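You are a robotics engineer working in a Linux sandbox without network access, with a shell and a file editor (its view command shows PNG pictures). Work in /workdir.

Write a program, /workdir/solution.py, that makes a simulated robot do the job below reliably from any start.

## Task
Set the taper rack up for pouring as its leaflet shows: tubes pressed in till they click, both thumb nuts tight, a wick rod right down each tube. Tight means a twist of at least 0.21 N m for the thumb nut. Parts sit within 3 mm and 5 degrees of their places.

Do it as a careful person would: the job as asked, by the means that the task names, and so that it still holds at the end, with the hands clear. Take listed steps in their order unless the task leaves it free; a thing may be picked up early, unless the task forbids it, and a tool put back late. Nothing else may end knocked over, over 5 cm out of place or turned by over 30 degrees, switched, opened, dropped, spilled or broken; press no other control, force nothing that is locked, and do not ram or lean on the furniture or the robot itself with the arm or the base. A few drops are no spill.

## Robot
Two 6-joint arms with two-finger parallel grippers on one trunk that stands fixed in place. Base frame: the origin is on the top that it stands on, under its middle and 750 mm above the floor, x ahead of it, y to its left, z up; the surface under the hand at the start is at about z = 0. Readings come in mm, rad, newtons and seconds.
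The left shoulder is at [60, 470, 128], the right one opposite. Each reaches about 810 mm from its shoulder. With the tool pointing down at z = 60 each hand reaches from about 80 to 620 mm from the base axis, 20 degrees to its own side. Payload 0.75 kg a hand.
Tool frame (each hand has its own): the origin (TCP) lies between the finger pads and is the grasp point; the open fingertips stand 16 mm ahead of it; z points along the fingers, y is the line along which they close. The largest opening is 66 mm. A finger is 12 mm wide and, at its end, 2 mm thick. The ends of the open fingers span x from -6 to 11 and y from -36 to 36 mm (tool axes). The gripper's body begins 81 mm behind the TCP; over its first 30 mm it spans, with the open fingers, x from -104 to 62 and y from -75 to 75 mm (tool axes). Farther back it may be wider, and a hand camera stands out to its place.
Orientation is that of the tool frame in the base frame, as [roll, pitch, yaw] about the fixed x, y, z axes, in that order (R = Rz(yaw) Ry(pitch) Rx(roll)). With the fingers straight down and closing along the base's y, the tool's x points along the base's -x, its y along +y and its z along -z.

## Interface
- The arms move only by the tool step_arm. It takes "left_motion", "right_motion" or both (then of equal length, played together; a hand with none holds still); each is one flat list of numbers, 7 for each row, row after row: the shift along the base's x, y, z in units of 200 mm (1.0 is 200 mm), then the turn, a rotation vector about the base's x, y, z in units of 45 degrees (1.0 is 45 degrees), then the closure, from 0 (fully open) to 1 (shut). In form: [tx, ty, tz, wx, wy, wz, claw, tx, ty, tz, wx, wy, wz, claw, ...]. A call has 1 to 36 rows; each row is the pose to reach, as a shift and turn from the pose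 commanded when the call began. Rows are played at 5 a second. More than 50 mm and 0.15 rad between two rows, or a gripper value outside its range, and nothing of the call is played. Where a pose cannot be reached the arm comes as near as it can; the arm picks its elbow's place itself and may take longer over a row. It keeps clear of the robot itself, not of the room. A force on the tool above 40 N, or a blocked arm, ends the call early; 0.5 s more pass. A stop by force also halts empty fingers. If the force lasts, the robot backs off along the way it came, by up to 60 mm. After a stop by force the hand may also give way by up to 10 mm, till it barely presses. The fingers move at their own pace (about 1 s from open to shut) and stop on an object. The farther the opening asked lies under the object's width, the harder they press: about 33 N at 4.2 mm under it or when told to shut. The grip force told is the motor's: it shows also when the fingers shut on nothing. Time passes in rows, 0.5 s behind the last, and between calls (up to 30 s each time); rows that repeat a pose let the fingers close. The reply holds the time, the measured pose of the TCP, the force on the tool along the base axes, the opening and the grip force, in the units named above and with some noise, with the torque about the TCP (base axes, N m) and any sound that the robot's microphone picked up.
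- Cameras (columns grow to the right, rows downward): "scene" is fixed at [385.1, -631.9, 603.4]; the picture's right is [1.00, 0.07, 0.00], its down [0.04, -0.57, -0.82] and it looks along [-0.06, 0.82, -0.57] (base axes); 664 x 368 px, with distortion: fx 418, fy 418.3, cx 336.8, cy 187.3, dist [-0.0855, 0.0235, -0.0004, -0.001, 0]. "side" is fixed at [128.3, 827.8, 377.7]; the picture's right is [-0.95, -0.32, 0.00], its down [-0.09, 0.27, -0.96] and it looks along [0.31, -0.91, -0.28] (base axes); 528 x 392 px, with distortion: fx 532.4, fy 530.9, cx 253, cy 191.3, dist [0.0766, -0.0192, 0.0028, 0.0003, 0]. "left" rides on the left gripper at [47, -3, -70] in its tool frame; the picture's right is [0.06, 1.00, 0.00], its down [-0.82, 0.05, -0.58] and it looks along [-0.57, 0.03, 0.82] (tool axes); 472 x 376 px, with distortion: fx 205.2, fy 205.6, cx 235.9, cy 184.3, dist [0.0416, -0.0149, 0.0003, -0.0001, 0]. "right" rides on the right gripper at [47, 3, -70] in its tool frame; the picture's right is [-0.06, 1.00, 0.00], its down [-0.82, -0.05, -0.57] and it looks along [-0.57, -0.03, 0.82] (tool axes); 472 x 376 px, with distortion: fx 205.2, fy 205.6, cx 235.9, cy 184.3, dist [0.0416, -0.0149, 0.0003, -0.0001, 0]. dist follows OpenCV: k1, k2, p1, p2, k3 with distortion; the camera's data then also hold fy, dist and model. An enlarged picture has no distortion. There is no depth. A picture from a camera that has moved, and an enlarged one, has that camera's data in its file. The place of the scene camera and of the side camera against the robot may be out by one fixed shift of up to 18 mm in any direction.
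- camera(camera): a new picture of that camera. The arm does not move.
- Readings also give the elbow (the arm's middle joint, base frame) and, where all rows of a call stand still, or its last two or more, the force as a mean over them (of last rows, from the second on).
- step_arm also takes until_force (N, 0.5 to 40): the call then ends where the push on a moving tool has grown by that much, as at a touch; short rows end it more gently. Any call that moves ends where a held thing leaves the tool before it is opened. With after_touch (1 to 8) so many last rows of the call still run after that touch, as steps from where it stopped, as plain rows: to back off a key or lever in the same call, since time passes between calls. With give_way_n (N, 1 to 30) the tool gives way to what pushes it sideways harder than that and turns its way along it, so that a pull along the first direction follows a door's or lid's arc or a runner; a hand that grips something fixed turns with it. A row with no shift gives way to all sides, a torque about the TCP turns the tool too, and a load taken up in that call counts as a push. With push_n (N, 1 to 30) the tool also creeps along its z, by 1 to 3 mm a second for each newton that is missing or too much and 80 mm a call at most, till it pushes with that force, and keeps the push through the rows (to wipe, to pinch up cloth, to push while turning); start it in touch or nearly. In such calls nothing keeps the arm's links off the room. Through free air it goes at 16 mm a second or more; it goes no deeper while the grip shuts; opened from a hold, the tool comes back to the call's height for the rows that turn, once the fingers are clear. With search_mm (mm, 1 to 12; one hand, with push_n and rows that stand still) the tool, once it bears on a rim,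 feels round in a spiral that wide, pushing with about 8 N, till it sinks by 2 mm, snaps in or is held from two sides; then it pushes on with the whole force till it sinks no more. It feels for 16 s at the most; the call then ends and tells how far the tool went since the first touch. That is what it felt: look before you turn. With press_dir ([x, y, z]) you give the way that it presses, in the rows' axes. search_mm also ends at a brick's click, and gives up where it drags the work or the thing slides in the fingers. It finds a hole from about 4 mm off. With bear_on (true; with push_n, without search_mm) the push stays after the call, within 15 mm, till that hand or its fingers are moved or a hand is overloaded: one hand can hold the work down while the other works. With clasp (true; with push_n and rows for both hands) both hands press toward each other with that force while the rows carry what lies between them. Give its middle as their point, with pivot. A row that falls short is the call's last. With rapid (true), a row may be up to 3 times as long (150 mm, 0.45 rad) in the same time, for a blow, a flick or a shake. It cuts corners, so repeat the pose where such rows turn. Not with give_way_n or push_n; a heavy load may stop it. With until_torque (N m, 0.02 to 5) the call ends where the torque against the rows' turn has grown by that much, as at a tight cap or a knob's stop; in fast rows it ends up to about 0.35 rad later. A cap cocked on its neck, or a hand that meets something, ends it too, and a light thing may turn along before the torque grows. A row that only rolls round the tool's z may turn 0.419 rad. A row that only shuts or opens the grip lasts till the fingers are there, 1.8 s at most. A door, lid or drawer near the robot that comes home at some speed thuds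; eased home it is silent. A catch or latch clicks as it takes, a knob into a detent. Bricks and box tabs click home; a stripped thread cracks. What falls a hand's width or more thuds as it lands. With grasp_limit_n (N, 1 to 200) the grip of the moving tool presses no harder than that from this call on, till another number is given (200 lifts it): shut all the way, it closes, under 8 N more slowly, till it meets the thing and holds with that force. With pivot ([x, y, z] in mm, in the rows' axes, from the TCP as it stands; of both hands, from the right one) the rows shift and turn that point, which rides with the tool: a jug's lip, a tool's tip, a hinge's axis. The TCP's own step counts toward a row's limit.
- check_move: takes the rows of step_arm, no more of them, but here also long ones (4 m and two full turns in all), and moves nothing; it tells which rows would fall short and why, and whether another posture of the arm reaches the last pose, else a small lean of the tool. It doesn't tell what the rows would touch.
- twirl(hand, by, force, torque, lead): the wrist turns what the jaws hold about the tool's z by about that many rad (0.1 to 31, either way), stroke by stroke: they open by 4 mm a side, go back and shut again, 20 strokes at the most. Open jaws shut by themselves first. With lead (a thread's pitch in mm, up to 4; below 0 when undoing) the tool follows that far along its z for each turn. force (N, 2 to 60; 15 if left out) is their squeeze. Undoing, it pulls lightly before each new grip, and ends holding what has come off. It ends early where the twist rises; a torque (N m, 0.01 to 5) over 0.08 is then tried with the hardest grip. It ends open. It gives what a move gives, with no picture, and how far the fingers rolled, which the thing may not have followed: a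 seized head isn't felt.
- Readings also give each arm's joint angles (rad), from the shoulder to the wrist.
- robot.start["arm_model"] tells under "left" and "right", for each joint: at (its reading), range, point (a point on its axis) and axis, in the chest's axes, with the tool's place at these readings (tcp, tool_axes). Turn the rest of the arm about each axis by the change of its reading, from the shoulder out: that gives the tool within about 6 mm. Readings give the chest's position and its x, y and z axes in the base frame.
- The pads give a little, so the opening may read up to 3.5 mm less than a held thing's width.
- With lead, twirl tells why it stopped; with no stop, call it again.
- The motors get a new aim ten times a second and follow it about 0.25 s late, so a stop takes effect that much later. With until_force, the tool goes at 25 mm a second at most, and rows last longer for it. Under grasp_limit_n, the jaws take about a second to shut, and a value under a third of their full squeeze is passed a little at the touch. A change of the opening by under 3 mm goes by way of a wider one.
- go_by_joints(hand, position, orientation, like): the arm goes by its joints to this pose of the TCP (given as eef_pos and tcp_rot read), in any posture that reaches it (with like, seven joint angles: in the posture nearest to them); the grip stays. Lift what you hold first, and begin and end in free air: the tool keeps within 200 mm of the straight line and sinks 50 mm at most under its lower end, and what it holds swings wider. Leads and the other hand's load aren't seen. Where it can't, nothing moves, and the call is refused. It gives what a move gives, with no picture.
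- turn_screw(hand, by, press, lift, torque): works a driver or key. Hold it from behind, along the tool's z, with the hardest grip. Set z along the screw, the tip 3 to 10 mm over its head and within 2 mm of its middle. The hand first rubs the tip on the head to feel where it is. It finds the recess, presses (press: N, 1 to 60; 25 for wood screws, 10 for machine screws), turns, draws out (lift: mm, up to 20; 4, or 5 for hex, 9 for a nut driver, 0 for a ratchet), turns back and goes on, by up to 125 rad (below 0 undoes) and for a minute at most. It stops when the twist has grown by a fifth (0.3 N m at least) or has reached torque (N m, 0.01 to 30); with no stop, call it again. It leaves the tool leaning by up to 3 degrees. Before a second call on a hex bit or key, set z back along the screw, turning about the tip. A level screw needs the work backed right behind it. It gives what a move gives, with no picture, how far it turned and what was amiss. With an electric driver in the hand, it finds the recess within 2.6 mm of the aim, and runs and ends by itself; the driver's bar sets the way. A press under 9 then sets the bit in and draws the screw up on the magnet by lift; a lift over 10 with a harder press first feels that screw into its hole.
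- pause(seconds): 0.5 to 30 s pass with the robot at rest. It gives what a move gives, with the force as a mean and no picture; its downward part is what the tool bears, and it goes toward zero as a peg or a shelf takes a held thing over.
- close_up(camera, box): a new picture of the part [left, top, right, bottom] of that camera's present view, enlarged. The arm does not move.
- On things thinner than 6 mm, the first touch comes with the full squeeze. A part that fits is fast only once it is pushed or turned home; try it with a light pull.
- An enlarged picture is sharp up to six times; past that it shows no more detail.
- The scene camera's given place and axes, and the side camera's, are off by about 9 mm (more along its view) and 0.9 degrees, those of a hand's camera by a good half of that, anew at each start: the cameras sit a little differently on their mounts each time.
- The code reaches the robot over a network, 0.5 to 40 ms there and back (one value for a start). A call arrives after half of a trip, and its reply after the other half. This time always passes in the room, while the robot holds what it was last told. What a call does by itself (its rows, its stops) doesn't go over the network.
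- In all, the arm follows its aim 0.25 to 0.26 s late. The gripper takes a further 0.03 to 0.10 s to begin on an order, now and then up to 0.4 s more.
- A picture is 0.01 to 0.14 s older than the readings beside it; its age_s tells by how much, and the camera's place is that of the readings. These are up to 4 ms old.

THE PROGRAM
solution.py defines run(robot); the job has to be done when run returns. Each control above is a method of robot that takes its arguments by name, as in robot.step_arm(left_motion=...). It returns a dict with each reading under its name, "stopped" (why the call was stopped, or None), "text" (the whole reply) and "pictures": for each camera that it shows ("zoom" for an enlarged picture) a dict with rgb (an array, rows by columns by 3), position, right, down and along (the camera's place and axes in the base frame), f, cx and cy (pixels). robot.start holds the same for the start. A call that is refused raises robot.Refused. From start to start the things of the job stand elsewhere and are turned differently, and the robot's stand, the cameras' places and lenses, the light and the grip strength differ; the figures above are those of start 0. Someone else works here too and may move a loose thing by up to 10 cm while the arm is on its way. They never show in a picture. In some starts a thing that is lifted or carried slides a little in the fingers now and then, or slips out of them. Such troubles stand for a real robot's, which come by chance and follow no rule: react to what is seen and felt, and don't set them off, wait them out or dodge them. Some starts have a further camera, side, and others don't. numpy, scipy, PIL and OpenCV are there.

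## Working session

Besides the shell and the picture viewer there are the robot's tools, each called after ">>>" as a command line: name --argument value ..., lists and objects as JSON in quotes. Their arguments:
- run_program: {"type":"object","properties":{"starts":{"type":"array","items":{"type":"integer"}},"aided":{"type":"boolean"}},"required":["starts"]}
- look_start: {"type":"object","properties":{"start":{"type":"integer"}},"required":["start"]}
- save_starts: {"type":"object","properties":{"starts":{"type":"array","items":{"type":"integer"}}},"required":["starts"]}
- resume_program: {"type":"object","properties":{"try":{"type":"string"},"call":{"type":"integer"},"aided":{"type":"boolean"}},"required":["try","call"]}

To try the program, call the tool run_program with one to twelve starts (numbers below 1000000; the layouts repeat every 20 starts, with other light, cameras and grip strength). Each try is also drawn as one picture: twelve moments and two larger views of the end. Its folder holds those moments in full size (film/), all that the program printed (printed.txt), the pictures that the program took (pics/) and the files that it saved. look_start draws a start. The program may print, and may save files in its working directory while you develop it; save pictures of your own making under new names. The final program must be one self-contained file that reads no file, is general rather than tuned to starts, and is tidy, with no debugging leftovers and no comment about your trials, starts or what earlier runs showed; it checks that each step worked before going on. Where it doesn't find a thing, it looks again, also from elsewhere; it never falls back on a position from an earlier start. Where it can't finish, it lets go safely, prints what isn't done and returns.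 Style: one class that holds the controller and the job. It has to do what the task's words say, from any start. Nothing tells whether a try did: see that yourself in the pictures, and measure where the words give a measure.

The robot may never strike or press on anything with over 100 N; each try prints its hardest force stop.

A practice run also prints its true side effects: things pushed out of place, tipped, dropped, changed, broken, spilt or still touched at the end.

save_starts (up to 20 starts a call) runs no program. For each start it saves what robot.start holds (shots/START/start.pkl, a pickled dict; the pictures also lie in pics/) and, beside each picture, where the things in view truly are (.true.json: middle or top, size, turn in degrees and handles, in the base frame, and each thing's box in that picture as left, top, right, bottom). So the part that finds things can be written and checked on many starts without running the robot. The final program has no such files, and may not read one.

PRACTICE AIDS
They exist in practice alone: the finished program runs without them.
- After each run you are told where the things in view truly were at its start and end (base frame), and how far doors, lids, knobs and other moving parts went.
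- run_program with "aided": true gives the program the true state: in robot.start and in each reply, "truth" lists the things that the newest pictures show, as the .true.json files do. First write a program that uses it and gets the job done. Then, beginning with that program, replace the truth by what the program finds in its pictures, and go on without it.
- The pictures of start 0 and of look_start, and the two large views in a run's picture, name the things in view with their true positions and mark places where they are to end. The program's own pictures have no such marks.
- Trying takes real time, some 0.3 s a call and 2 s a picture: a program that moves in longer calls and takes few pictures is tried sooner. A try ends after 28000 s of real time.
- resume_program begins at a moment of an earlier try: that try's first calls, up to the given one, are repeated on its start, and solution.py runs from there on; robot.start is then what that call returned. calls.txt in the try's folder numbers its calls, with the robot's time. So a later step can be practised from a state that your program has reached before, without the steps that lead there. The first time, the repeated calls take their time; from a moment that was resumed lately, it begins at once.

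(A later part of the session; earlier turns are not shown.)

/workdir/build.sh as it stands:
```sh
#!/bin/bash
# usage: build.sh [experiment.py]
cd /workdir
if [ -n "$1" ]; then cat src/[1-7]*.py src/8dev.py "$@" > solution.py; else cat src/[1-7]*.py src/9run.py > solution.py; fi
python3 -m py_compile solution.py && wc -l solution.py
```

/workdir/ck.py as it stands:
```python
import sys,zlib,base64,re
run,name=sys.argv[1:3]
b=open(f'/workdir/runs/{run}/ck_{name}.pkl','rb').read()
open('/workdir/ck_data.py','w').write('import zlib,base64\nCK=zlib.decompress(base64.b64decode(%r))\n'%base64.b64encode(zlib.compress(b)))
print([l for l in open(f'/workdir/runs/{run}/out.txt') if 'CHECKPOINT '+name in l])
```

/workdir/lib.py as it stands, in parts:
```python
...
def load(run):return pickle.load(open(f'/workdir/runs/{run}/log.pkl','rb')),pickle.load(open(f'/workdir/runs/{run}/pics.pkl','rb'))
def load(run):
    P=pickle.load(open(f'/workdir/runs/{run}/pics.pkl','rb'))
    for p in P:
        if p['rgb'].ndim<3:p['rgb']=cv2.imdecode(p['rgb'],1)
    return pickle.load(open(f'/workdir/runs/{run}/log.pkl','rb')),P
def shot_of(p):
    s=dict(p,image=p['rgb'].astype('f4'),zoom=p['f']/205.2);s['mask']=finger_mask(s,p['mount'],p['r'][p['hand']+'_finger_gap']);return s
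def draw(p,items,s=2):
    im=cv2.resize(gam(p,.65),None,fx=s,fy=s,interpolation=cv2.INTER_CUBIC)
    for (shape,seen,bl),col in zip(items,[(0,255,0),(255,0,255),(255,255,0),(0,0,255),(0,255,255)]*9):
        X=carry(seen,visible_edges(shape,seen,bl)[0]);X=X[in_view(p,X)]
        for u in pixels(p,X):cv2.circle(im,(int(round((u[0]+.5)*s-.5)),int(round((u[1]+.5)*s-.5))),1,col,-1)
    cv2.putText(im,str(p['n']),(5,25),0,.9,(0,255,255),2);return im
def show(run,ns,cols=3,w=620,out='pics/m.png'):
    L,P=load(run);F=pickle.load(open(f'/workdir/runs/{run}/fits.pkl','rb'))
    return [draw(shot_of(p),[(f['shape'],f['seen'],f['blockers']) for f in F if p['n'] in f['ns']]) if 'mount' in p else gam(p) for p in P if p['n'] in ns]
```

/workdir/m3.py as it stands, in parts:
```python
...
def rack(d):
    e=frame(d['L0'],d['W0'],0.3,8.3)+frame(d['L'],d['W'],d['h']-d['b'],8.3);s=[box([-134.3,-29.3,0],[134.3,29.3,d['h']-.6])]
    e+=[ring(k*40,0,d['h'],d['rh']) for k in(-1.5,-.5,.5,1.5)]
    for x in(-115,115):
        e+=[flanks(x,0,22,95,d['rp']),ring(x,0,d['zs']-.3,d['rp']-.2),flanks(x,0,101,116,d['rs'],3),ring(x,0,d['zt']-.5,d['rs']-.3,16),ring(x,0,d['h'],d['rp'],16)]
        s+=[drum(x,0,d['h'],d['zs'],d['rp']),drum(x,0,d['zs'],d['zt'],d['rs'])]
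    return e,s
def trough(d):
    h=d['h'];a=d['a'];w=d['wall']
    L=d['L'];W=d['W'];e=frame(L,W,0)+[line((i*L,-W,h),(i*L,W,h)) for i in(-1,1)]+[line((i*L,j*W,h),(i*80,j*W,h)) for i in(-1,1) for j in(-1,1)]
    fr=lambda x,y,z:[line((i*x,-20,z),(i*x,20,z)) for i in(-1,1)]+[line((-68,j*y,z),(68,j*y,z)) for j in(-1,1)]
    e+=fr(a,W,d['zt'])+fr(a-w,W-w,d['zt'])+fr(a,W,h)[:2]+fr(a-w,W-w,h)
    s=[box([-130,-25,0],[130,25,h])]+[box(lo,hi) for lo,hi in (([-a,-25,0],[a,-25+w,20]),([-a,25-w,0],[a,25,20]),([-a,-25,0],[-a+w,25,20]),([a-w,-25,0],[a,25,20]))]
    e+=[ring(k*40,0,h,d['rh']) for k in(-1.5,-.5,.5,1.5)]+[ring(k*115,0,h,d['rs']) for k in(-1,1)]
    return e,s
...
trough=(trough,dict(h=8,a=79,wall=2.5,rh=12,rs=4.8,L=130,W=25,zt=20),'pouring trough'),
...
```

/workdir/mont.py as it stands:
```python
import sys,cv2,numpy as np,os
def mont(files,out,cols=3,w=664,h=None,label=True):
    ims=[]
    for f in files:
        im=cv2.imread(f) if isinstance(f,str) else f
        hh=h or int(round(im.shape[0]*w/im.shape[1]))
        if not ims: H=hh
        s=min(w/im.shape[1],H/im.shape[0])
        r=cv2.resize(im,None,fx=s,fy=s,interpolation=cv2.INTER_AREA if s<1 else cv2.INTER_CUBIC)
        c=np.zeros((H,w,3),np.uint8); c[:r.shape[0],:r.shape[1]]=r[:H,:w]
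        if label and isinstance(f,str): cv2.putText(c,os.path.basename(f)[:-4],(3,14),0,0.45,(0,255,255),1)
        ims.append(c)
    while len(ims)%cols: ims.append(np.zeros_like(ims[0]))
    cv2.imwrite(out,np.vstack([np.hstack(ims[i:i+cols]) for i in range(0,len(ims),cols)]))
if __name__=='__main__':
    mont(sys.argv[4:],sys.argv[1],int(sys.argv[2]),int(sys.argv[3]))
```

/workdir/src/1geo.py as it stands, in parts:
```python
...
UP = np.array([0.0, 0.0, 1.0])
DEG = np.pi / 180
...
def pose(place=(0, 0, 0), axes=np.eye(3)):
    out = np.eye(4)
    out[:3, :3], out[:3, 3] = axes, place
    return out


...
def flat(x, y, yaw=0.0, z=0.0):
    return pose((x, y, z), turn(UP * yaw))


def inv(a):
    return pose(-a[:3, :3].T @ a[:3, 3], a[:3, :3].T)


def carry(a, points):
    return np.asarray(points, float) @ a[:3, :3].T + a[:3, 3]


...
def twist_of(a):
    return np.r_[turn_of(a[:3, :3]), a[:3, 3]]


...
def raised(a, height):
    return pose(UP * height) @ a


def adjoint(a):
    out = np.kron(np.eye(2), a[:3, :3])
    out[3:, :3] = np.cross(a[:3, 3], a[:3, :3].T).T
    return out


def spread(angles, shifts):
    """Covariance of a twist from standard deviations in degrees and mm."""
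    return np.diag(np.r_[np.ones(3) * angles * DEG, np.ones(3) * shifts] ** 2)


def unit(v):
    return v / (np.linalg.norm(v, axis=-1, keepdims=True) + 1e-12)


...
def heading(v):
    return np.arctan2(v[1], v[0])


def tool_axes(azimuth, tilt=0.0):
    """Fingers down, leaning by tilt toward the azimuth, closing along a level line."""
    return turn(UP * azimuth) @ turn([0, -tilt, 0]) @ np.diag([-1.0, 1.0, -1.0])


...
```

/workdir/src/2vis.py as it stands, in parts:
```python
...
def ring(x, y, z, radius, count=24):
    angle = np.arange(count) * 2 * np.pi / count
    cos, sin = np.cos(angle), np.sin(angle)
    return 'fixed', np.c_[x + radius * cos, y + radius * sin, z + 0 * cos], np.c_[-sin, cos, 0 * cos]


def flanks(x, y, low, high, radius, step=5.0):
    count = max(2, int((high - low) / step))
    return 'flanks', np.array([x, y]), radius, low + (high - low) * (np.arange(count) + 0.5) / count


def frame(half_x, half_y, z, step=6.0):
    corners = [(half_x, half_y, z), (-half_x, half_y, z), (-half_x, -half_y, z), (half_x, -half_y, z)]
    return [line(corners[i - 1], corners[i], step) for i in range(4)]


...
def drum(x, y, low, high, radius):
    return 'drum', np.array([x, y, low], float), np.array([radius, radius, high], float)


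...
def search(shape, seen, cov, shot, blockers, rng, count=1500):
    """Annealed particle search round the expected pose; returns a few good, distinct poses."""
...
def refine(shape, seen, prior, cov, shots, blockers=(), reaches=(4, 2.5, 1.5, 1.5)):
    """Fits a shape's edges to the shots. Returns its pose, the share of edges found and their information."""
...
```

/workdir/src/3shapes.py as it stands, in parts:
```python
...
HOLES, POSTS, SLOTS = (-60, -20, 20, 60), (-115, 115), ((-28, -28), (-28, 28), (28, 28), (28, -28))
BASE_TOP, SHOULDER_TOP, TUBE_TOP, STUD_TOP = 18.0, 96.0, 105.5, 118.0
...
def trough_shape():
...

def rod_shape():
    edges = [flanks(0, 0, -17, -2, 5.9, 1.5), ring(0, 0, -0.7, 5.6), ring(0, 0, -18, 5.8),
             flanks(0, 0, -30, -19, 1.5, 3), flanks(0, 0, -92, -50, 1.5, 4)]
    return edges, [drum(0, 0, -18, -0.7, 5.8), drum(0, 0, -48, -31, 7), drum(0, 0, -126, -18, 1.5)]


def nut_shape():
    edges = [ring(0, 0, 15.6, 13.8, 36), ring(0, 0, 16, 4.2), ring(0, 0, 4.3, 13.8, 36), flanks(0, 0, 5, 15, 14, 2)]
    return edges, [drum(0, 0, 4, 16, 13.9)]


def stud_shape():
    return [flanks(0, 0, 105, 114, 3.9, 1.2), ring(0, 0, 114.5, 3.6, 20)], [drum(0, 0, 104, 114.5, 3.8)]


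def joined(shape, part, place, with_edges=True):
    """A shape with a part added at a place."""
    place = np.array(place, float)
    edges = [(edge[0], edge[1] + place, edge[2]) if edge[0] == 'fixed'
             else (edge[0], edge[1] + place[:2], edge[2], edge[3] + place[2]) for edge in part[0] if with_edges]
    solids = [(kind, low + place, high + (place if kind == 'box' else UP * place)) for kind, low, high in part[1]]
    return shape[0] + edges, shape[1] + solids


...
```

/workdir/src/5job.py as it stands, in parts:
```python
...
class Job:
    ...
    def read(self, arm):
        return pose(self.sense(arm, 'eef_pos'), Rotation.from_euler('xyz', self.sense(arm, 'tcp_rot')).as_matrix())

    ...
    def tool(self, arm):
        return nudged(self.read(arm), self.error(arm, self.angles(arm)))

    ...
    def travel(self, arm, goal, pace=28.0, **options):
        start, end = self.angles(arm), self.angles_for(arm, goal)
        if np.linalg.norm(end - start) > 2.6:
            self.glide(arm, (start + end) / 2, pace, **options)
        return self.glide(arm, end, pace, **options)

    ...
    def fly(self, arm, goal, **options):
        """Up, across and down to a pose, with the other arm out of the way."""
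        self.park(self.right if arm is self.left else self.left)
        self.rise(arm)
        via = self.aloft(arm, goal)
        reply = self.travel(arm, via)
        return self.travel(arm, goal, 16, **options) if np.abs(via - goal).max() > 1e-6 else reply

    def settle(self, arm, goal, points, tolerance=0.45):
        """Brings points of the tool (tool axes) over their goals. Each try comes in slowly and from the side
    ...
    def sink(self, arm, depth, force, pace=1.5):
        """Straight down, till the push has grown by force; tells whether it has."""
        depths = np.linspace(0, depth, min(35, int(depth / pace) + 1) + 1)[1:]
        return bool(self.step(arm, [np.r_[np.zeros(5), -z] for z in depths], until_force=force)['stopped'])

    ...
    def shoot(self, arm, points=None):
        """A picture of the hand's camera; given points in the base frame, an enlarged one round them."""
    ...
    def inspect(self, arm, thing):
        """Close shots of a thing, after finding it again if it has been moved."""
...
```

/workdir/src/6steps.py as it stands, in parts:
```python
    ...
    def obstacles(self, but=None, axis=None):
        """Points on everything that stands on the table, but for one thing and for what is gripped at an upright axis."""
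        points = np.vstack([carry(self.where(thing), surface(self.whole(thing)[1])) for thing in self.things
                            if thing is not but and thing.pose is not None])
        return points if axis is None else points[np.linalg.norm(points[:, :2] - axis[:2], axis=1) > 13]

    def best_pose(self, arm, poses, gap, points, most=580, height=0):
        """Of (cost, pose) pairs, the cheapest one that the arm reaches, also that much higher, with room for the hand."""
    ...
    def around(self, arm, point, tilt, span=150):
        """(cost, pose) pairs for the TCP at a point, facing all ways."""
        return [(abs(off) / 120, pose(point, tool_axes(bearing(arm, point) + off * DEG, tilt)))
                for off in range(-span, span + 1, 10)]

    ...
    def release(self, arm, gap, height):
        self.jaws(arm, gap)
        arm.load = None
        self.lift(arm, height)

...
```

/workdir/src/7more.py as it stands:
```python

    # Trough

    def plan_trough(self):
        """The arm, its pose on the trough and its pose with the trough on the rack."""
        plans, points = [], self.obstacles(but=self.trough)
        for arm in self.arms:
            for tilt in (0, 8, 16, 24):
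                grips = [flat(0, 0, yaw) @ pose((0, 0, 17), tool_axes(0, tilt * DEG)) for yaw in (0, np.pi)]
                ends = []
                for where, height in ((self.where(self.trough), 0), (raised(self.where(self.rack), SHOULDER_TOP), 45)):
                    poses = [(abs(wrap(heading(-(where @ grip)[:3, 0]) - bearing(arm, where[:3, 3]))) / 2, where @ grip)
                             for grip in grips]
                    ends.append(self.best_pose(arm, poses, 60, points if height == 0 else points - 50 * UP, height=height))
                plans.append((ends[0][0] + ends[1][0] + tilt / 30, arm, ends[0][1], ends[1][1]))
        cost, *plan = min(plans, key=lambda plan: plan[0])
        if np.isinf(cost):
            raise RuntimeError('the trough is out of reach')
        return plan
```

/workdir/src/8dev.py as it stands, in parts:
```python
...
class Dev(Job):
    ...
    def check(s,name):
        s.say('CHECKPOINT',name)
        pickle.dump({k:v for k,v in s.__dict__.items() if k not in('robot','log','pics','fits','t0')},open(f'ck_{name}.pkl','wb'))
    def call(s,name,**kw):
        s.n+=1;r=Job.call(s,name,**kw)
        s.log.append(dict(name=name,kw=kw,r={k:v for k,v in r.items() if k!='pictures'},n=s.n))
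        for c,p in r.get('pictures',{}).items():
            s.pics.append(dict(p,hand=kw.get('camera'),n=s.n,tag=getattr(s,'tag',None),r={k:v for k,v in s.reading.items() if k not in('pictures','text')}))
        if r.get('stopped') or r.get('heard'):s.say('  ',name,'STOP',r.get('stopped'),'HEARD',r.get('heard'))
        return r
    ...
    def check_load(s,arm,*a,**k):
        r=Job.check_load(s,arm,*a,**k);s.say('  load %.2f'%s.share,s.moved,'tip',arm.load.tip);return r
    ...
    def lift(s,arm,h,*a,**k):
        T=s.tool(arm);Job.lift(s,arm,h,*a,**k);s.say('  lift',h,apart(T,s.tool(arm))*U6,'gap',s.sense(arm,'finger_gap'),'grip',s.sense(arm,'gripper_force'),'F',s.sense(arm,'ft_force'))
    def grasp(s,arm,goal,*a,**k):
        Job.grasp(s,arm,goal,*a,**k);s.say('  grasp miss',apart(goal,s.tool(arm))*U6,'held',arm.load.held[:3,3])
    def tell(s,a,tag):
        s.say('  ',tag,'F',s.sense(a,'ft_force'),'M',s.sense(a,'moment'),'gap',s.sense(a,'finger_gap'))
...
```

View /workdir/pics/m.png

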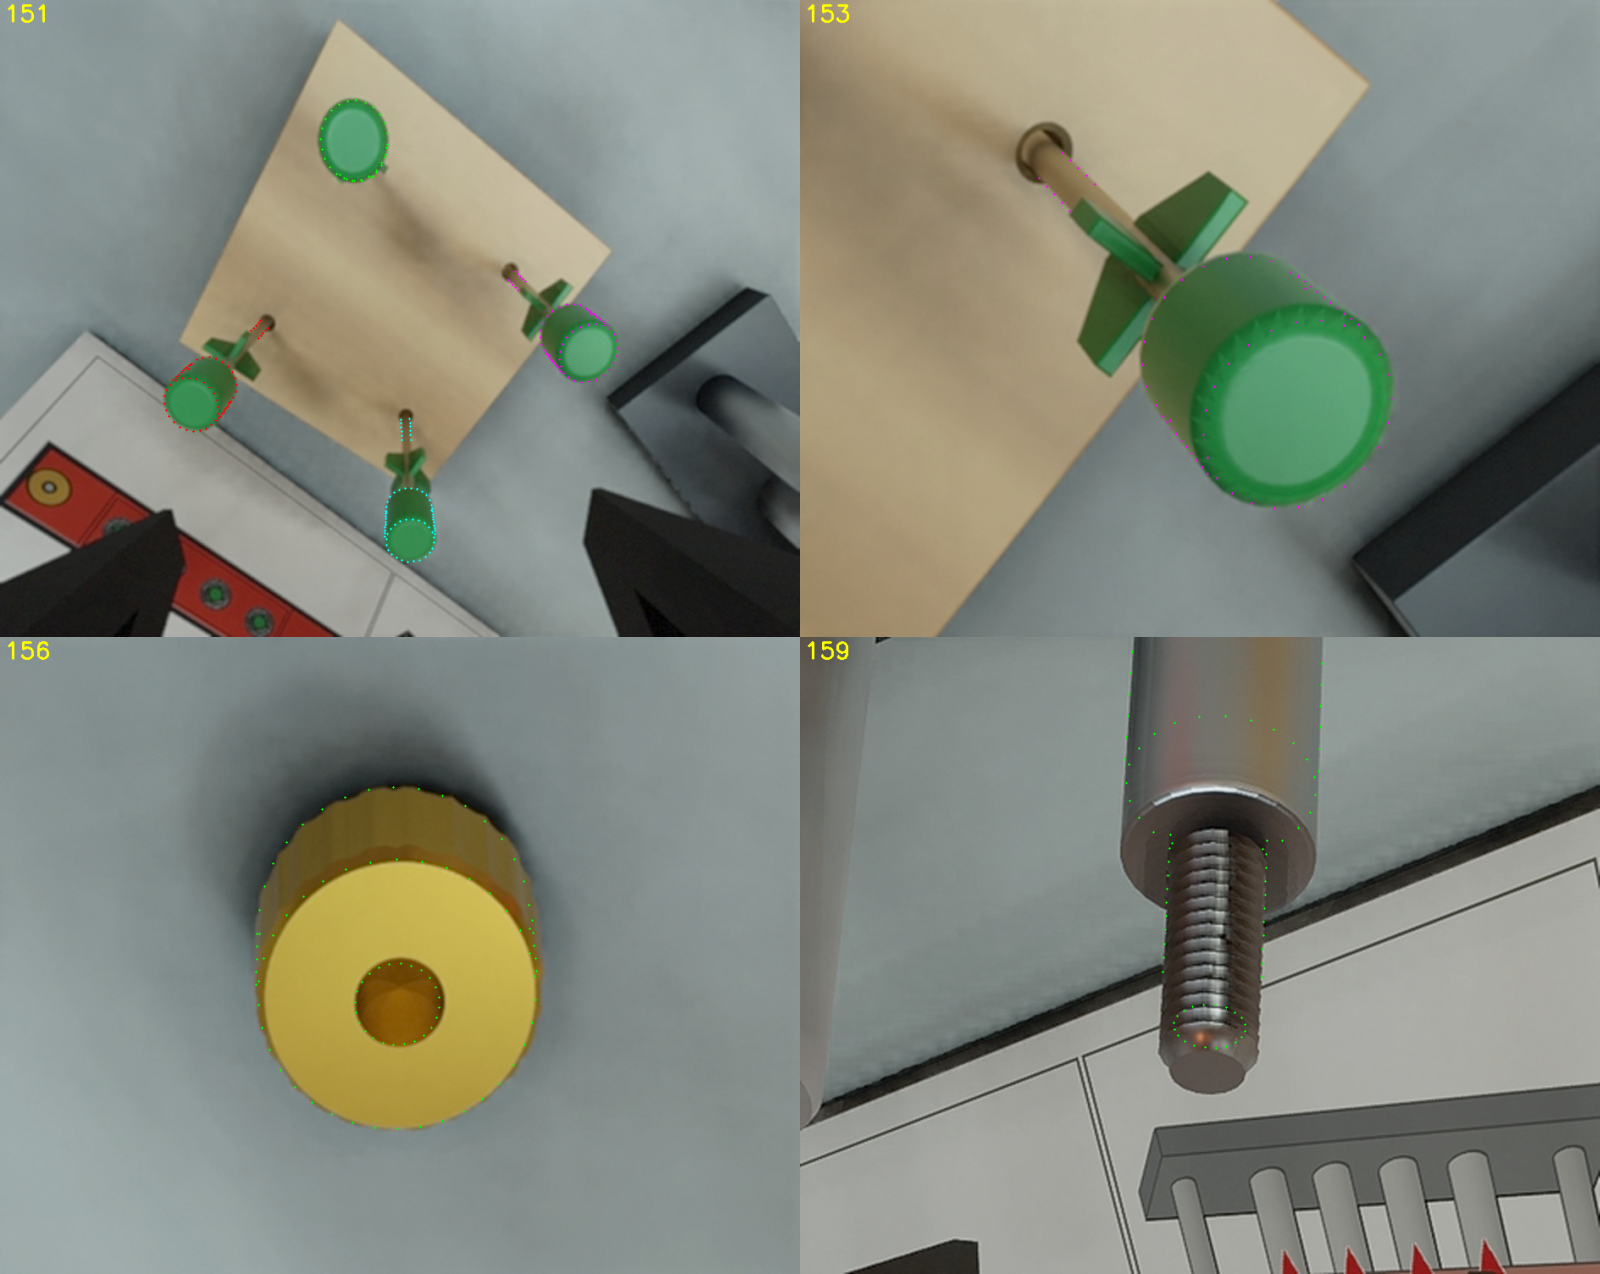

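```bash
cd /workdir; export OMP_NUM_THREADS=1 OPENBLAS_NUM_THREADS=1; cat >> lib.py <<'E'
def ofit(shape,e,cov,shots,bl=()):
    rng=np.random.default_rng(0)
    st=[e]+search(shape,e,cov,shots[0],bl,rng);b=max((refine(shape,x,e,cov,shots[:1],bl) for x in st),key=lambda f:f[1])
    return refine(shape,b[0],e,cov,shots,bl)
def tune(mk,x0,cases,steps=(.5,.25,.1)):
    x=np.array(x0,float);sc=lambda x:np.mean([refine(mk(*x),st,e,c,sh,bl)[1] for st,e,c,sh,bl in cases]);b=sc(x);print('start',b)
    for d in steps:
        for _ in range(4):
            imp=0
            for i in range(len(x)):
                for sg in(1,-1):
                    y=x.copy();y[i]+=sg*d;v=sc(y)
                    if v>b+1e-4:x,b,imp=y,v,1
            if not imp:break
    print(x,b);return x
E
python3 - <<'E'
from lib import *
L,P=load('008_start4');F=pickle.load(open('runs/008_start4/fits.pkl','rb'));P={p['n']:p for p in P}
B=F[0]['seen'];foot=adjoint(pose((0,0,-94)));cov=foot@spread((1.5,1.5,.01),(.6,.6,.2))@foot.T
def rod(r0,z1,r1,z2,r2,rs):
    return [flanks(0,0,-16,-2,r1,1.5),ring(0,0,0,r0),ring(0,0,z1,r1),ring(0,0,z2,r2),flanks(0,0,-30,-19,rs,3),flanks(0,0,-92,-50,rs,4)],[drum(0,0,z2,z1,r1),drum(0,0,-48,-31,7),drum(0,0,-126,-18,1.5)]
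x=[4.7,-1.2,6,-17.5,5.9,1.5];cases=[]
for sl,ns in zip(SLOTS,[(151,152),(151,153),(150,151),(150,151)]):
    e=B@pose((*sl,134));sh=[shot_of(P[n]) for n in ns];f=ofit(rod(*x),e,cov,sh);print(f[1]);cases.append((f[0],e,cov,sh,()))
x=tune(rod,x,cases)
ims=[draw(shot_of(P[n]),[(rod(*x),refine(rod(*x),*c)[0],()) for c in cases]) for n in(152,153)]
def nut(r0,rh,z1,r1,z2,r2):return [ring(0,0,16,r0,36),ring(0,0,16,rh),ring(0,0,z2,r2,36),flanks(0,0,5,14,r1,2)],[drum(0,0,z2,15,r1-.1)]
cases=[]
for r in('008_start4','007_start4','007_start0','007_start13'):
    PP={p['n']:p for p in load(r)[1]}
    for f in pickle.load(open(f'runs/{r}/fits.pkl','rb')):
        if len(f['shape'][0])==4 and f['who']=='locate' and f['share']>.55:cases.append((f['seen'],f['expected'],f['cov'],[shot_of(PP[n]) for n in f['ns']],()))
x=tune(nut,[13.1,4.4,15,13.9,4.3,13.8],cases)
ims.append(draw(shot_of(P[156]),[(nut(*x),refine(nut(*x),*cases[0])[0],())]))
p=P[159];ck=pickle.load(open('runs/008_start4/ck_held.pkl','rb'));W=flat(*ck['state'][20:23])
def post(zt,rt,rs,z3):return ([flanks(0,0,80,94,7.9,2),ring(0,0,95.6,7.9),ring(0,0,96,7.3),flanks(0,0,100,114,rs,1.2),ring(0,0,zt,rt,20),ring(0,0,z3,rs,12)],[drum(0,0,18,95.6,7.7),drum(0,0,96,z3,3.8)])
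e=inv(p['camera'])@W@pose((115,0,0));t=adjoint(pose((0,0,100)));c=t@spread(.3,5)@t.T;f=ofit(post(118,2.9,3.9,116),e,c,[shot_of(p)]);print(f[1],twist_of(inv(e)@f[0]))
x=tune(post,[118,2.9,3.9,116],[(f[0],e,c,[shot_of(p)],())])
ims.append(draw(shot_of(p),[(post(*x),f[0],())]))
mont(ims,'pics/m.png',2,600)
E
```

```text
0.5951159722225615
0.7487753641082182
0.7260881782145958
0.6656404071206781
start 0.702570935706591
[  4.45  -1.85   5.85 -17.6    5.9    1.5 ] 0.757268126689693
start 0.8006857637561785
[13.    3.9  15.   14.55  4.3  13.3 ] 0.9266392184240395
0.705490376730982 [-0.   -0.   -0.    0.05 -1.13 -1.2 ]
start 0.7218787329906788
[118.25   2.9    3.9  116.35] 0.7448599371605708
```

```bash
cd /workdir; export OMP_NUM_THREADS=1 OPENBLAS_NUM_THREADS=1; python3 - <<'E'
from lib import *
L,P=load('008_start4');F=pickle.load(open('runs/008_start4/fits.pkl','rb'));P={p['n']:p for p in P}
f=F[1];e=f['expected'];c=spread(.05,(4,4,.1));sh=[shot_of(P[156])]
def nut(r0,rh,z1,r1,z2,r2):return [ring(0,0,16,r0,36),ring(0,0,16,rh),ring(0,0,z2,r2,36),ring(0,0,z1,r1,36),flanks(0,0,5,14,r1,2)],[drum(0,0,z2,z1,r1-.1)]
x=[13.1,4.4,15,13.9,4.3,13.8];g=ofit(nut(*x),e,c,sh);print(g[1]);x=tune(nut,x,[(g[0],e,c,sh,())],(.3,.1,.05))
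print(twist_of(inv(e)@g[0]))
cv2.imwrite('pics/m.png',draw(sh[0],[(nut(*x),refine(nut(*x),g[0],e,c,sh)[0],())],2))
E
```

```text
0.40148477101923125
start 0.4635196118957807
[13.4   4.4  15.3  13.9   4.35 13.9 ] 0.49524645678440654
[ 0.    0.   -0.    1.15  0.56 -0.  ]
```

```bash
cd /workdir; export OMP_NUM_THREADS=1 OPENBLAS_NUM_THREADS=1
python3 - <<'E'
p='src/3shapes.py';s=open(p).read()
a=s.index('def rod_shape');b=s.index('def joined')
s=s[:a]+'''def rod_shape():
    edges = [flanks(0, 0, -16, -2, 5.9, 1.5), ring(0, 0, 0, 4.5), ring(0, 0, -1.7, 5.9), ring(0, 0, -17.6, 5.9),
             flanks(0, 0, -30, -19, 1.5, 3), flanks(0, 0, -92, -50, 1.5, 4)]
    return edges, [drum(0, 0, -17.6, -1.7, 5.9), drum(0, 0, -48, -31, 7), drum(0, 0, -126, -18, 1.5)]


def nut_shape():
    edges = [ring(0, 0, 16, 13.4, 36), ring(0, 0, 16, 4.4), ring(0, 0, 4.35, 13.9, 36), flanks(0, 0, 5, 15, 13.9, 2)]
    return edges, [drum(0, 0, 4.35, 15.3, 13.8)]


def stud_shape():
    return [flanks(0, 0, 105, 116, 3.9, 1.2), ring(0, 0, 118.2, 2.9, 20)], [drum(0, 0, 104, 116.3, 3.8)]


'''+s[b:]
open(p,'w').write(s)
E
cat >> src/7more.py <<'E'

    def set_trough(self):
        self.inspect(self.plan_trough()[0], self.trough)
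        arm, pick, place = self.plan_trough()
        where = self.trough.pose
        self.grasp(arm, where @ inv(self.where(self.trough)) @ pick, 62, self.trough.shape, where, (0, 0, 0), 49.6)
        self.trough.pose = None
        self.lift(arm, 45)
        self.lay_trough(arm, place)

    def lay_trough(self, arm, place):
        for _ in range(2):
            self.check_load(arm, self.inspect(arm, self.rack)[:1], spread((0.5, 3, 0.5), (2, 0.5, 2)))
            held = arm.load.held
            seats = [self.rack.pose @ flat(0, 0, yaw, SHOULDER_TOP) for yaw in (0, np.pi)]
            seat = max(seats, key=lambda seat: seat[:3, 0] @ (place @ held)[:3, 0])
            self.fly(arm, raised(seat @ inv(held), 36))
            self.settle(arm, raised(seat @ inv(held), 27), carry(held, [(x, 0, 0) for x in POSTS]))
            self.shoot(arm)
            self.shoot(arm, carry(seat, [(0, -20, 30), (0, 20, 30)] + [(-70 * np.sign(held[0, 0] * -1), 0, 30)]))
            self.sink(arm, 34, 7)
            ends = carry(inv(seat) @ self.tool(arm) @ held, [(x, 0, 0) for x in POSTS])
            self.tell(arm, 'ends %s' % ends.ravel())
            self.shoot(arm)
            if ends[:, 2].max() < 3:
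                self.release(arm, 62, 45)
                self.rack.shape = joined(self.rack.shape, trough_shape(), (0, 0, SHOULDER_TOP))
                return
        raise RuntimeError('the trough does not go down on the rack')
E
cat > x_a.py <<'E'
def experiment(s):
    for n in s.nuts:n.shape=nut_shape()
    arm=s.left
    s.lay_trough(arm,s.read(arm) if 0 else pose((394,84,113),tool_axes(heading(np.array([-.14,-.99])))))
    s.inspect(arm,s.rack);s.check('trough')
E
python3 ck.py 008_start4 held; ./build.sh ck_data.py x_a.py
```

```text
['#169 t301 CHECKPOINT held\n']
1117 solution.py
```

>>> resume_program --try "008_start4" --call 169

```text
start 4: the program ran to its end; ended at 344 s after 22 calls; force stops 0; side effects: none; picture: runs/009_start4/film.png
truly, at the start (base frame, mm): rack base middle [395.0, 77.0, 59.0], turned -99.0 degrees; wick rod middle [453.0, -184.0, 71.0], turned 94.0 degrees; wick rod middle [449.0, -129.0, 71.0], turned 94.0 degrees; wick rod middle [395.0, -130.0, 71.0], turned 94.0 degrees; wick rod middle [397.0, -187.0, 71.0], turned 94.0 degrees; pouring trough middle [186.0, 133.0, 10.0], turned -160.0 degrees; mould tube middle [433.0, 270.0, 59.0], turned 98.0 degrees; mould tube middle [425.0, 325.0, 59.0], turned 98.0 degrees; mould tube middle [369.0, 318.0, 59.0], turned 98.0 degrees; mould tube middle [377.0, 262.0, 59.0], turned 98.0 degrees; thumb nut middle [176.0, 245.0, 8.0], turned 85.0 degrees; thumb nut middle [269.0, -126.0, 8.0], turned -3.0 degrees; tube block middle [401.0, 294.0, 11.0], turned -82.0 degrees; rod block middle [424.0, -157.0, 20.0], turned -86.0 degrees; taper rack leaflet middle [612.0, -32.0, 133.0], turned -92.0 degrees; lantern post middle [410.0, -380.0, 69.0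], turned -90.0 degrees
truly, at the end (base frame, mm): rack base middle [395.0, 77.0, 59.0], turned -99.0 degrees; wick rod middle [453.0, -184.0, 71.0], turned 94.0 degrees; wick rod middle [449.0, -129.0, 71.0], turned 94.0 degrees; wick rod middle [395.0, -130.0, 71.0], turned 94.0 degrees; wick rod middle [397.0, -187.0, 71.0], turned 94.0 degrees; pouring trough middle [395.0, 77.0, 108.0], turned -99.0 degrees; mould tube middle [405.0, 136.0, 57.0], turned 52.0 degrees; mould tube middle [398.0, 96.0, 57.0], turned 51.0 degrees; mould tube middle [386.0, 17.0, 57.0], turned 68.0 degrees; mould tube middle [392.0, 57.0, 57.0], turned 68.0 degrees; thumb nut middle [176.0, 245.0, 8.0], turned 85.0 degrees; thumb nut middle [269.0, -126.0, 8.0], turned -3.0 degrees; lantern post middle [410.0, -380.0, 69.0], turned -90.0 degrees; lantern post middle [410.0, -440.0, 69.0], turned -90.0 degrees; taper rack leaflet middle [612.0, -32.0, 133.0], turned -92.0 degrees; lantern roof middle [295.0, -420.0, 32.0], turned -85.0 degrees
resumed 169 301.1 301.0
ok wall 72
```

```bash
cd /workdir; export OMP_NUM_THREADS=1 OPENBLAS_NUM_THREADS=1; cat > last.py <<'E'
from lib import *
# last.py [run] [first [count]] : montage of the pictures of a run
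run=sys.argv[1];L,P=load(run);ns=[p['n'] for p in P];print(ns)
if len(sys.argv)>2:ns=[n for n in ns if n>=int(sys.argv[2])][:int((sys.argv+[9])[3])]
ims=show(run,ns[:12]);c=2 if len(ims)<5 else 3 if len(ims)<10 else 4
mont(ims,'pics/m.png',c,{2:640,3:500,4:420}[c])
E
cut -c1-220 runs/009_start4/out.txt; python3 last.py 009_start4
```

```text
#173 t310 locate left rack True 0.79 [394.41  84.36  81.85] moved [ 0.   -0.09 -0.    0.68 -0.25 -0.49]
#173 t310   load 0.79 [ 0.01 -1.22  0.24  0.19 -0.11 -3.89] tip [-3.16 -0.05 21.99]
#182 t332   settle 7 [-0.68 -0.33  0.48 -0.76 -0.32 -0.12] stretch 551 tilt 1
#185 t336    step_arm STOP stopped in row 21 (left hand): the force on the tool changed by as much as was asked; the commanded pose now lies on the row's line, as far along as the tool got HEARD pop, pop
#185 t336    ends [-115.79    1.43    0.74  114.21    0.72    0.05] F [-1.   0.6  0. ] M [-0.2  -0.05  0.04] gap 49.8
#188 t340   lift 45 [-0.46 -0.57  0.01  1.62 -1.9  47.5 ] gap 61.5 grip 0.0 F [-0.6  0.4 -3. ]
#191 t344 locate left rack True 0.76 [392.73  84.9   81.7 ] moved [-0.37 -0.05 -0.04  0.38  0.39 -0.31]
#191 t344 CHECKPOINT trough
[172, 173, 183, 184, 186, 190, 191]
```

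View /workdir/pics/m.png

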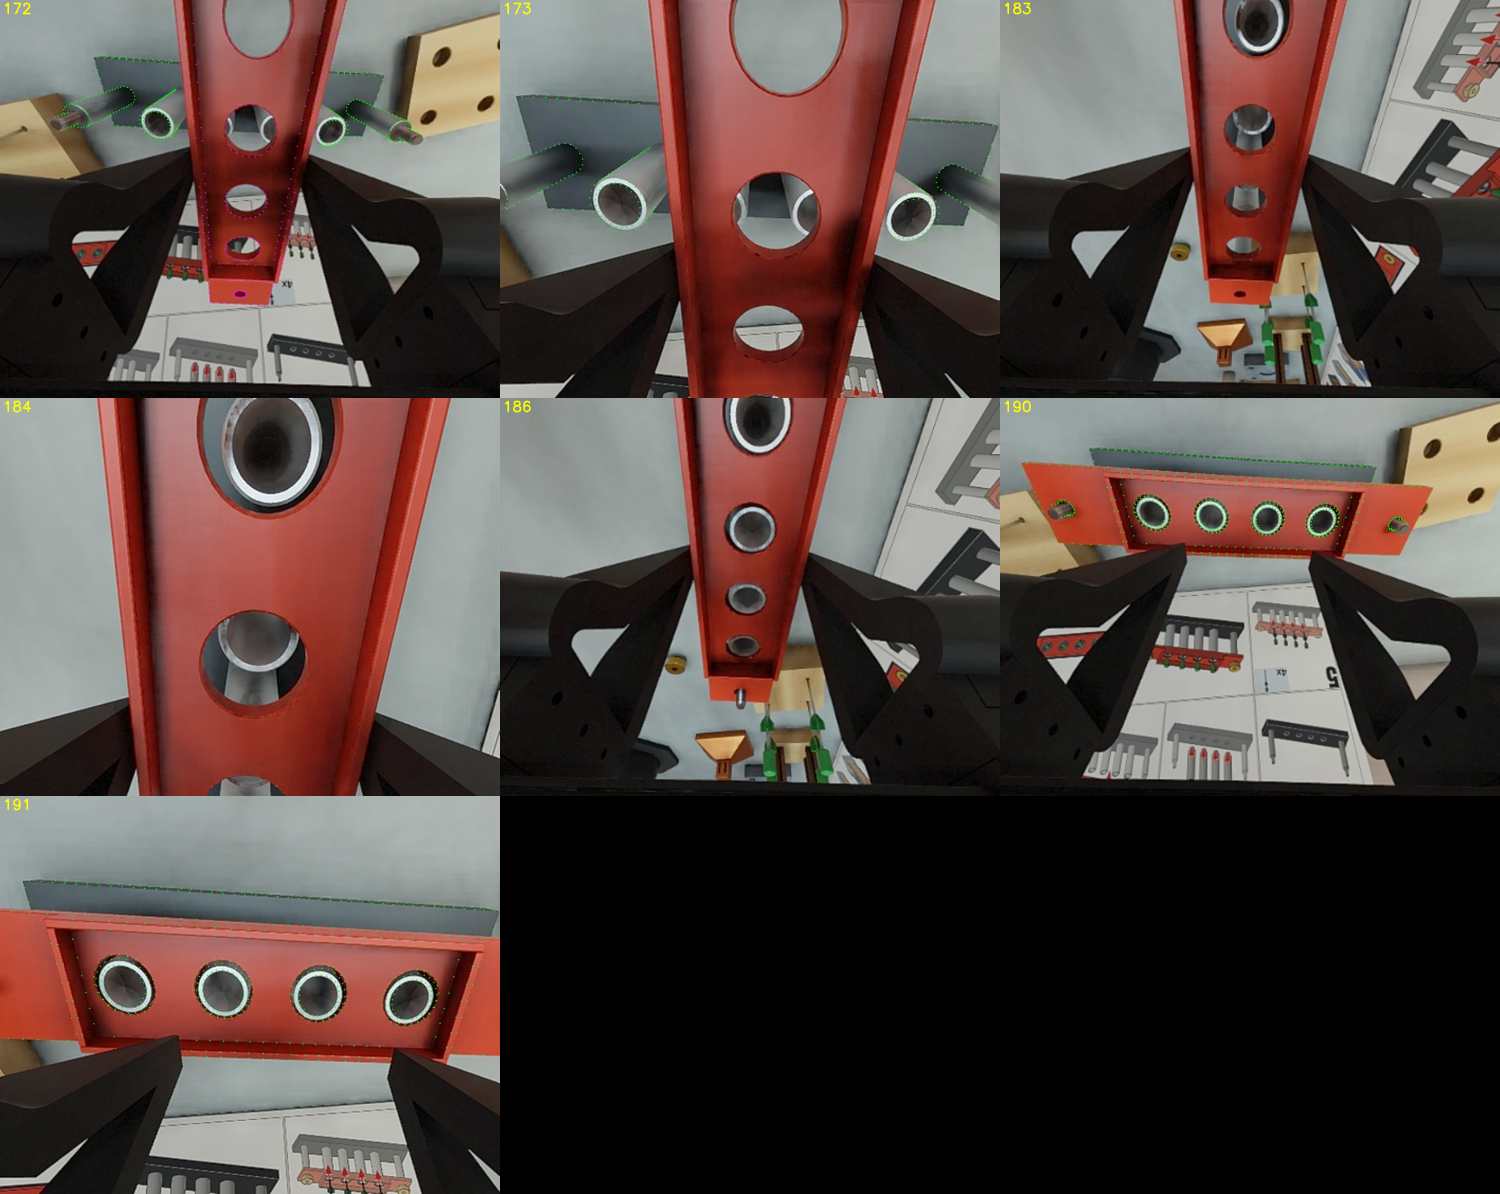

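```bash
cd /workdir; export OMP_NUM_THREADS=1 OPENBLAS_NUM_THREADS=1; python3 - <<'E'
from lib import *
L,P=load('009_start4');F=pickle.load(open('runs/009_start4/fits.pkl','rb'));P={p['n']:p for p in P}
P.update({p['n']:p for p in load('008_start4')[1] if p['n']==169});U=np.array([57.3,57.3,57.3,1,1,1])
f=F[-1];sh=[shot_of(P[n]) for n in(190,191)]
e=f['seen']@pose((0,0,96));g=ofit(trough_shape(),e,spread(.5,(1,1,3)),sh);print('trough',g[1],twist_of(inv(e)@g[0])*U)
b=(frame(135,30,.3)+frame(134.8,29.9,17.4),f['shape'][1]);h=refine(b,f['seen'],f['seen'],spread(.2,(1,1,3)),sh);print('base',h[1],twist_of(inv(f['seen'])@h[0])*U)
for x in HOLES:
    e=g[0]@pose((x,0,9));t=ofit(([ring(0,0,0,8.5),ring(0,0,-.5,10.8)],[]),e,spread(.01,(1,1,2)),sh);print(x,t[1],(inv(g[0])@t[0])[:3,3])
ims=[draw(sh[1],[(trough_shape(),g[0],())])]
e=F[1]['expected']
for n in(169,172,183,186):
    s=shot_of(P[n]);r=ofit(trough_shape(),e,spread((.5,3,.5),(2,.5,2)),[s]);r2=refine(trough_shape(),e,e,spread((.5,3,.5),(2,.5,2)),[s]);print(n,r[1],twist_of(inv(e)@r[0])*U,r2[1],twist_of(inv(e)@r2[0])*U)
    if n<180:ims.append(draw(s,[(trough_shape(),r[0],())],3)[:700,350:1150])
mont(ims,'pics/m.png',3,620)
E
```

```text
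trough 0.8426559143091 [ 0.41  0.03 -0.03  0.05  0.1   0.04]
base 0.9058340294430127 [ 0.18  0.01  0.05 -0.2  -0.04  0.61]
-60 0.7057532592793917 [-60.13  -0.72   7.19]
-20 0.7553437501183687 [-20.27  -0.77   7.  ]
20 0.7901740336799903 [19.62 -0.84  7.15]
60 0.7736326308641273 [59.52 -0.74  7.24]
169 0.7791789133123898 [-0.11 -0.    0.01 -0.01 -0.01  0.  ] 0.7793835586054361 [-0.1  -0.    0.01 -0.01 -0.01  0.  ]
172 0.7935063264058799 [ 0.03 -1.23  0.24  0.18 -0.1  -3.88] 0.5638836174056074 [ 0.05  0.81 -0.31 -0.03  0.24 -2.73]
183 0.7758557677600353 [-0.1  -1.15  0.29  0.24 -0.05 -3.96] 0.5229054191291376 [-0.03  0.73 -0.24 -0.06  0.37 -2.48]
186 0.7807970418165531 [-0.13 -1.18  0.32  0.46 -0.06 -4.03] 0.5230924769371723 [-0.01  1.09 -0.31 -0.05  0.4  -2.46]
```

```bash
cd /workdir; export OMP_NUM_THREADS=1 OPENBLAS_NUM_THREADS=1
cat > x_a.py <<'E'
def experiment(s):
    a=s.right;W=s.where(s.rack);p=carry(W,(-85,0,92))
    ax=tool_axes(10*DEG,76*DEG);aim=a.mount[:3,3]+190*unit(np.array([-.2,0,1]));g=pose(p-ax@aim,ax)
    s.fly(a,raised(g,60));s.travel(a,g,16);s.shoot(a)
    s.shoot(a,carry(W,[(-130,0,80),(-100,0,122)]));s.shoot(a,carry(W,[(-75,0,80),(-5,0,122)]));s.shoot(a,carry(W,[(-75,0,10),(-5,0,40)]))
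    s.travel(a,raised(g,100),16)
    a=s.left;s.inspect(a,s.rack)
    for x in HOLES:
        top=carry(s.rack.pose,(x,0,TUBE_TOP+16))
        g=s.best_pose(a,s.around(a,top,0),17,s.obstacles()-20*UP,most=600)[1]
        a.claw=1-17.5/66;s.fly(a,raised(g,20));s.settle(a,raised(g,6),(0,0,16),.7)
        s.sink(a,16,9,1);s.tell(a,'tip %s'%carry(inv(s.rack.pose)@s.tool(a),(0,0,16)))
        s.lift(a,20)
    s.check('pressed')
E
python3 ck.py 009_start4 trough; ./build.sh ck_data.py x_a.py
```

```text
['#191 t344 CHECKPOINT trough\n']
1126 solution.py
```

>>> resume_program --try "009_start4" --call 191

```text
start 4: the program ran to its end; ended at 415 s after 39 calls; force stops 0; side effects: none; picture: runs/010_start4/film.png
truly, at the start (base frame, mm): rack base middle [395.0, 77.0, 59.0], turned -99.0 degrees; wick rod middle [453.0, -184.0, 71.0], turned 94.0 degrees; wick rod middle [449.0, -129.0, 71.0], turned 94.0 degrees; wick rod middle [395.0, -130.0, 71.0], turned 94.0 degrees; wick rod middle [397.0, -187.0, 71.0], turned 94.0 degrees; pouring trough middle [186.0, 133.0, 10.0], turned -160.0 degrees; mould tube middle [433.0, 270.0, 59.0], turned 98.0 degrees; mould tube middle [425.0, 325.0, 59.0], turned 98.0 degrees; mould tube middle [369.0, 318.0, 59.0], turned 98.0 degrees; mould tube middle [377.0, 262.0, 59.0], turned 98.0 degrees; thumb nut middle [176.0, 245.0, 8.0], turned 85.0 degrees; thumb nut middle [269.0, -126.0, 8.0], turned -3.0 degrees; tube block middle [401.0, 294.0, 11.0], turned -82.0 degrees; rod block middle [424.0, -157.0, 20.0], turned -86.0 degrees; taper rack leaflet middle [612.0, -32.0, 133.0], turned -92.0 degrees; lantern post middle [410.0, -380.0, 69.0], turned -90.0 degrees
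truly, at the end (base frame, mm): rack base middle [395.0, 77.0, 59.0], turned -99.0 degrees; wick rod middle [453.0, -184.0, 71.0], turned 94.0 degrees; wick rod middle [449.0, -129.0, 71.0], turned 94.0 degrees; wick rod middle [395.0, -130.0, 71.0], turned 94.0 degrees; wick rod middle [397.0, -187.0, 71.0], turned 94.0 degrees; pouring trough middle [395.0, 77.0, 108.0], turned -99.0 degrees; mould tube middle [405.0, 136.0, 57.0], turned 52.0 degrees; mould tube middle [398.0, 96.0, 57.0], turned 51.0 degrees; mould tube middle [386.0, 17.0, 57.0], turned 68.0 degrees; mould tube middle [392.0, 57.0, 57.0], turned 68.0 degrees; thumb nut middle [176.0, 245.0, 8.0], turned 85.0 degrees; thumb nut middle [269.0, -126.0, 8.0], turned -3.0 degrees; tube block middle [401.0, 295.0, 11.0], turned -82.0 degrees; lantern post middle [410.0, -380.0, 69.0], turned -90.0 degrees; lantern post middle [410.0, -440.0, 69.0], turned -90.0 degrees; lantern roof middle [295.0, -420.0, 32.0], turned -85.0 degrees
resumed 191 344.7 344.3
ok wall 88
```

```bash
cd /workdir; export OMP_NUM_THREADS=1 OPENBLAS_NUM_THREADS=1; sed -i "s/s.say('  ',name,'STOP',r.get('stopped'),/s.say('  ',name,'STOP',str(r.get('stopped')).split('; the commanded')[0].replace('the force on the tool changed by as much as was asked','until_force'),/" src/8dev.py; cut -c1-420 runs/010_start4/out.txt | sed 's/the force on the tool.*got//'; python3 last.py 010_start4 0 4
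```

```text
#205 t367 locate left rack True 0.75 [392.63  84.94  81.81] moved [-0.35 -0.02  0.11  0.01 -1.2  -0.2 ]
#209 t377   settle 2 [0.17 0.76 1.32] stretch 585 tilt 0
#210 t381    tip [-59.88  -0.03 103.35] F [ 4.2 -5.5  4.7] M [0.1 0.1 0. ] gap 17.5
#211 t382   lift 20 [ 0.45  0.78 -0.16 -0.77 -0.26 10.55] gap 17.5 grip 0.1 F [-4.3  6.3 -2.4]
#216 t390   settle 2 [ 0.1  -0.44 -0.87] stretch 559 tilt 0
#217 t393    step_arm STOP stopped in row 12 (left hand):  HEARD None
#217 t393    tip [-19.47   0.76 103.78] F [-2.7  2.3 -1. ] M [-0.07 -0.03  0.  ] gap 17.5
#218 t395   lift 20 [-0.23 -0.33  0.    0.82 -0.28 31.12] gap 17.5 grip 0.1 F [-2.9  4.5 -2.4]
#222 t400   settle 1 [ 0.05 -0.47  0.58] stretch 535 tilt 0
#223 t403    step_arm STOP stopped in row 12 (left hand):  HEARD None
#223 t403    tip [ 20.03   0.8  104.15] F [-0.9 -0.1 -0.7] M [-0.1  -0.04 -0.02] gap 17.5
#224 t405   lift 20 [-0.01  0.03 -0.07  0.4  -1.28 28.27] gap 17.5 grip 0.1 F [ 0.8 -0.5 -2.2]
#228 t410   settle 1 [0.34 0.09 0.1 ] stretch 512 tilt 0
#229 t414    step_arm STOP stopped in row 16 (left hand):  HEARD None
#229 t414    tip [ 56.7   -0.14 104.65] F [ 0.9 -1.1  4.1] M [0.11 0.13 0.  ] gap 17.0
#230 t415   lift 20 [-0.61 -0.53  0.1   1.1  -0.53 26.84] gap 17.6 grip 0.0 F [ 0.6 -0.3 -1.6]
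#230 t415 CHECKPOINT pressed
[196, 197, 198, 199, 204, 205]
```

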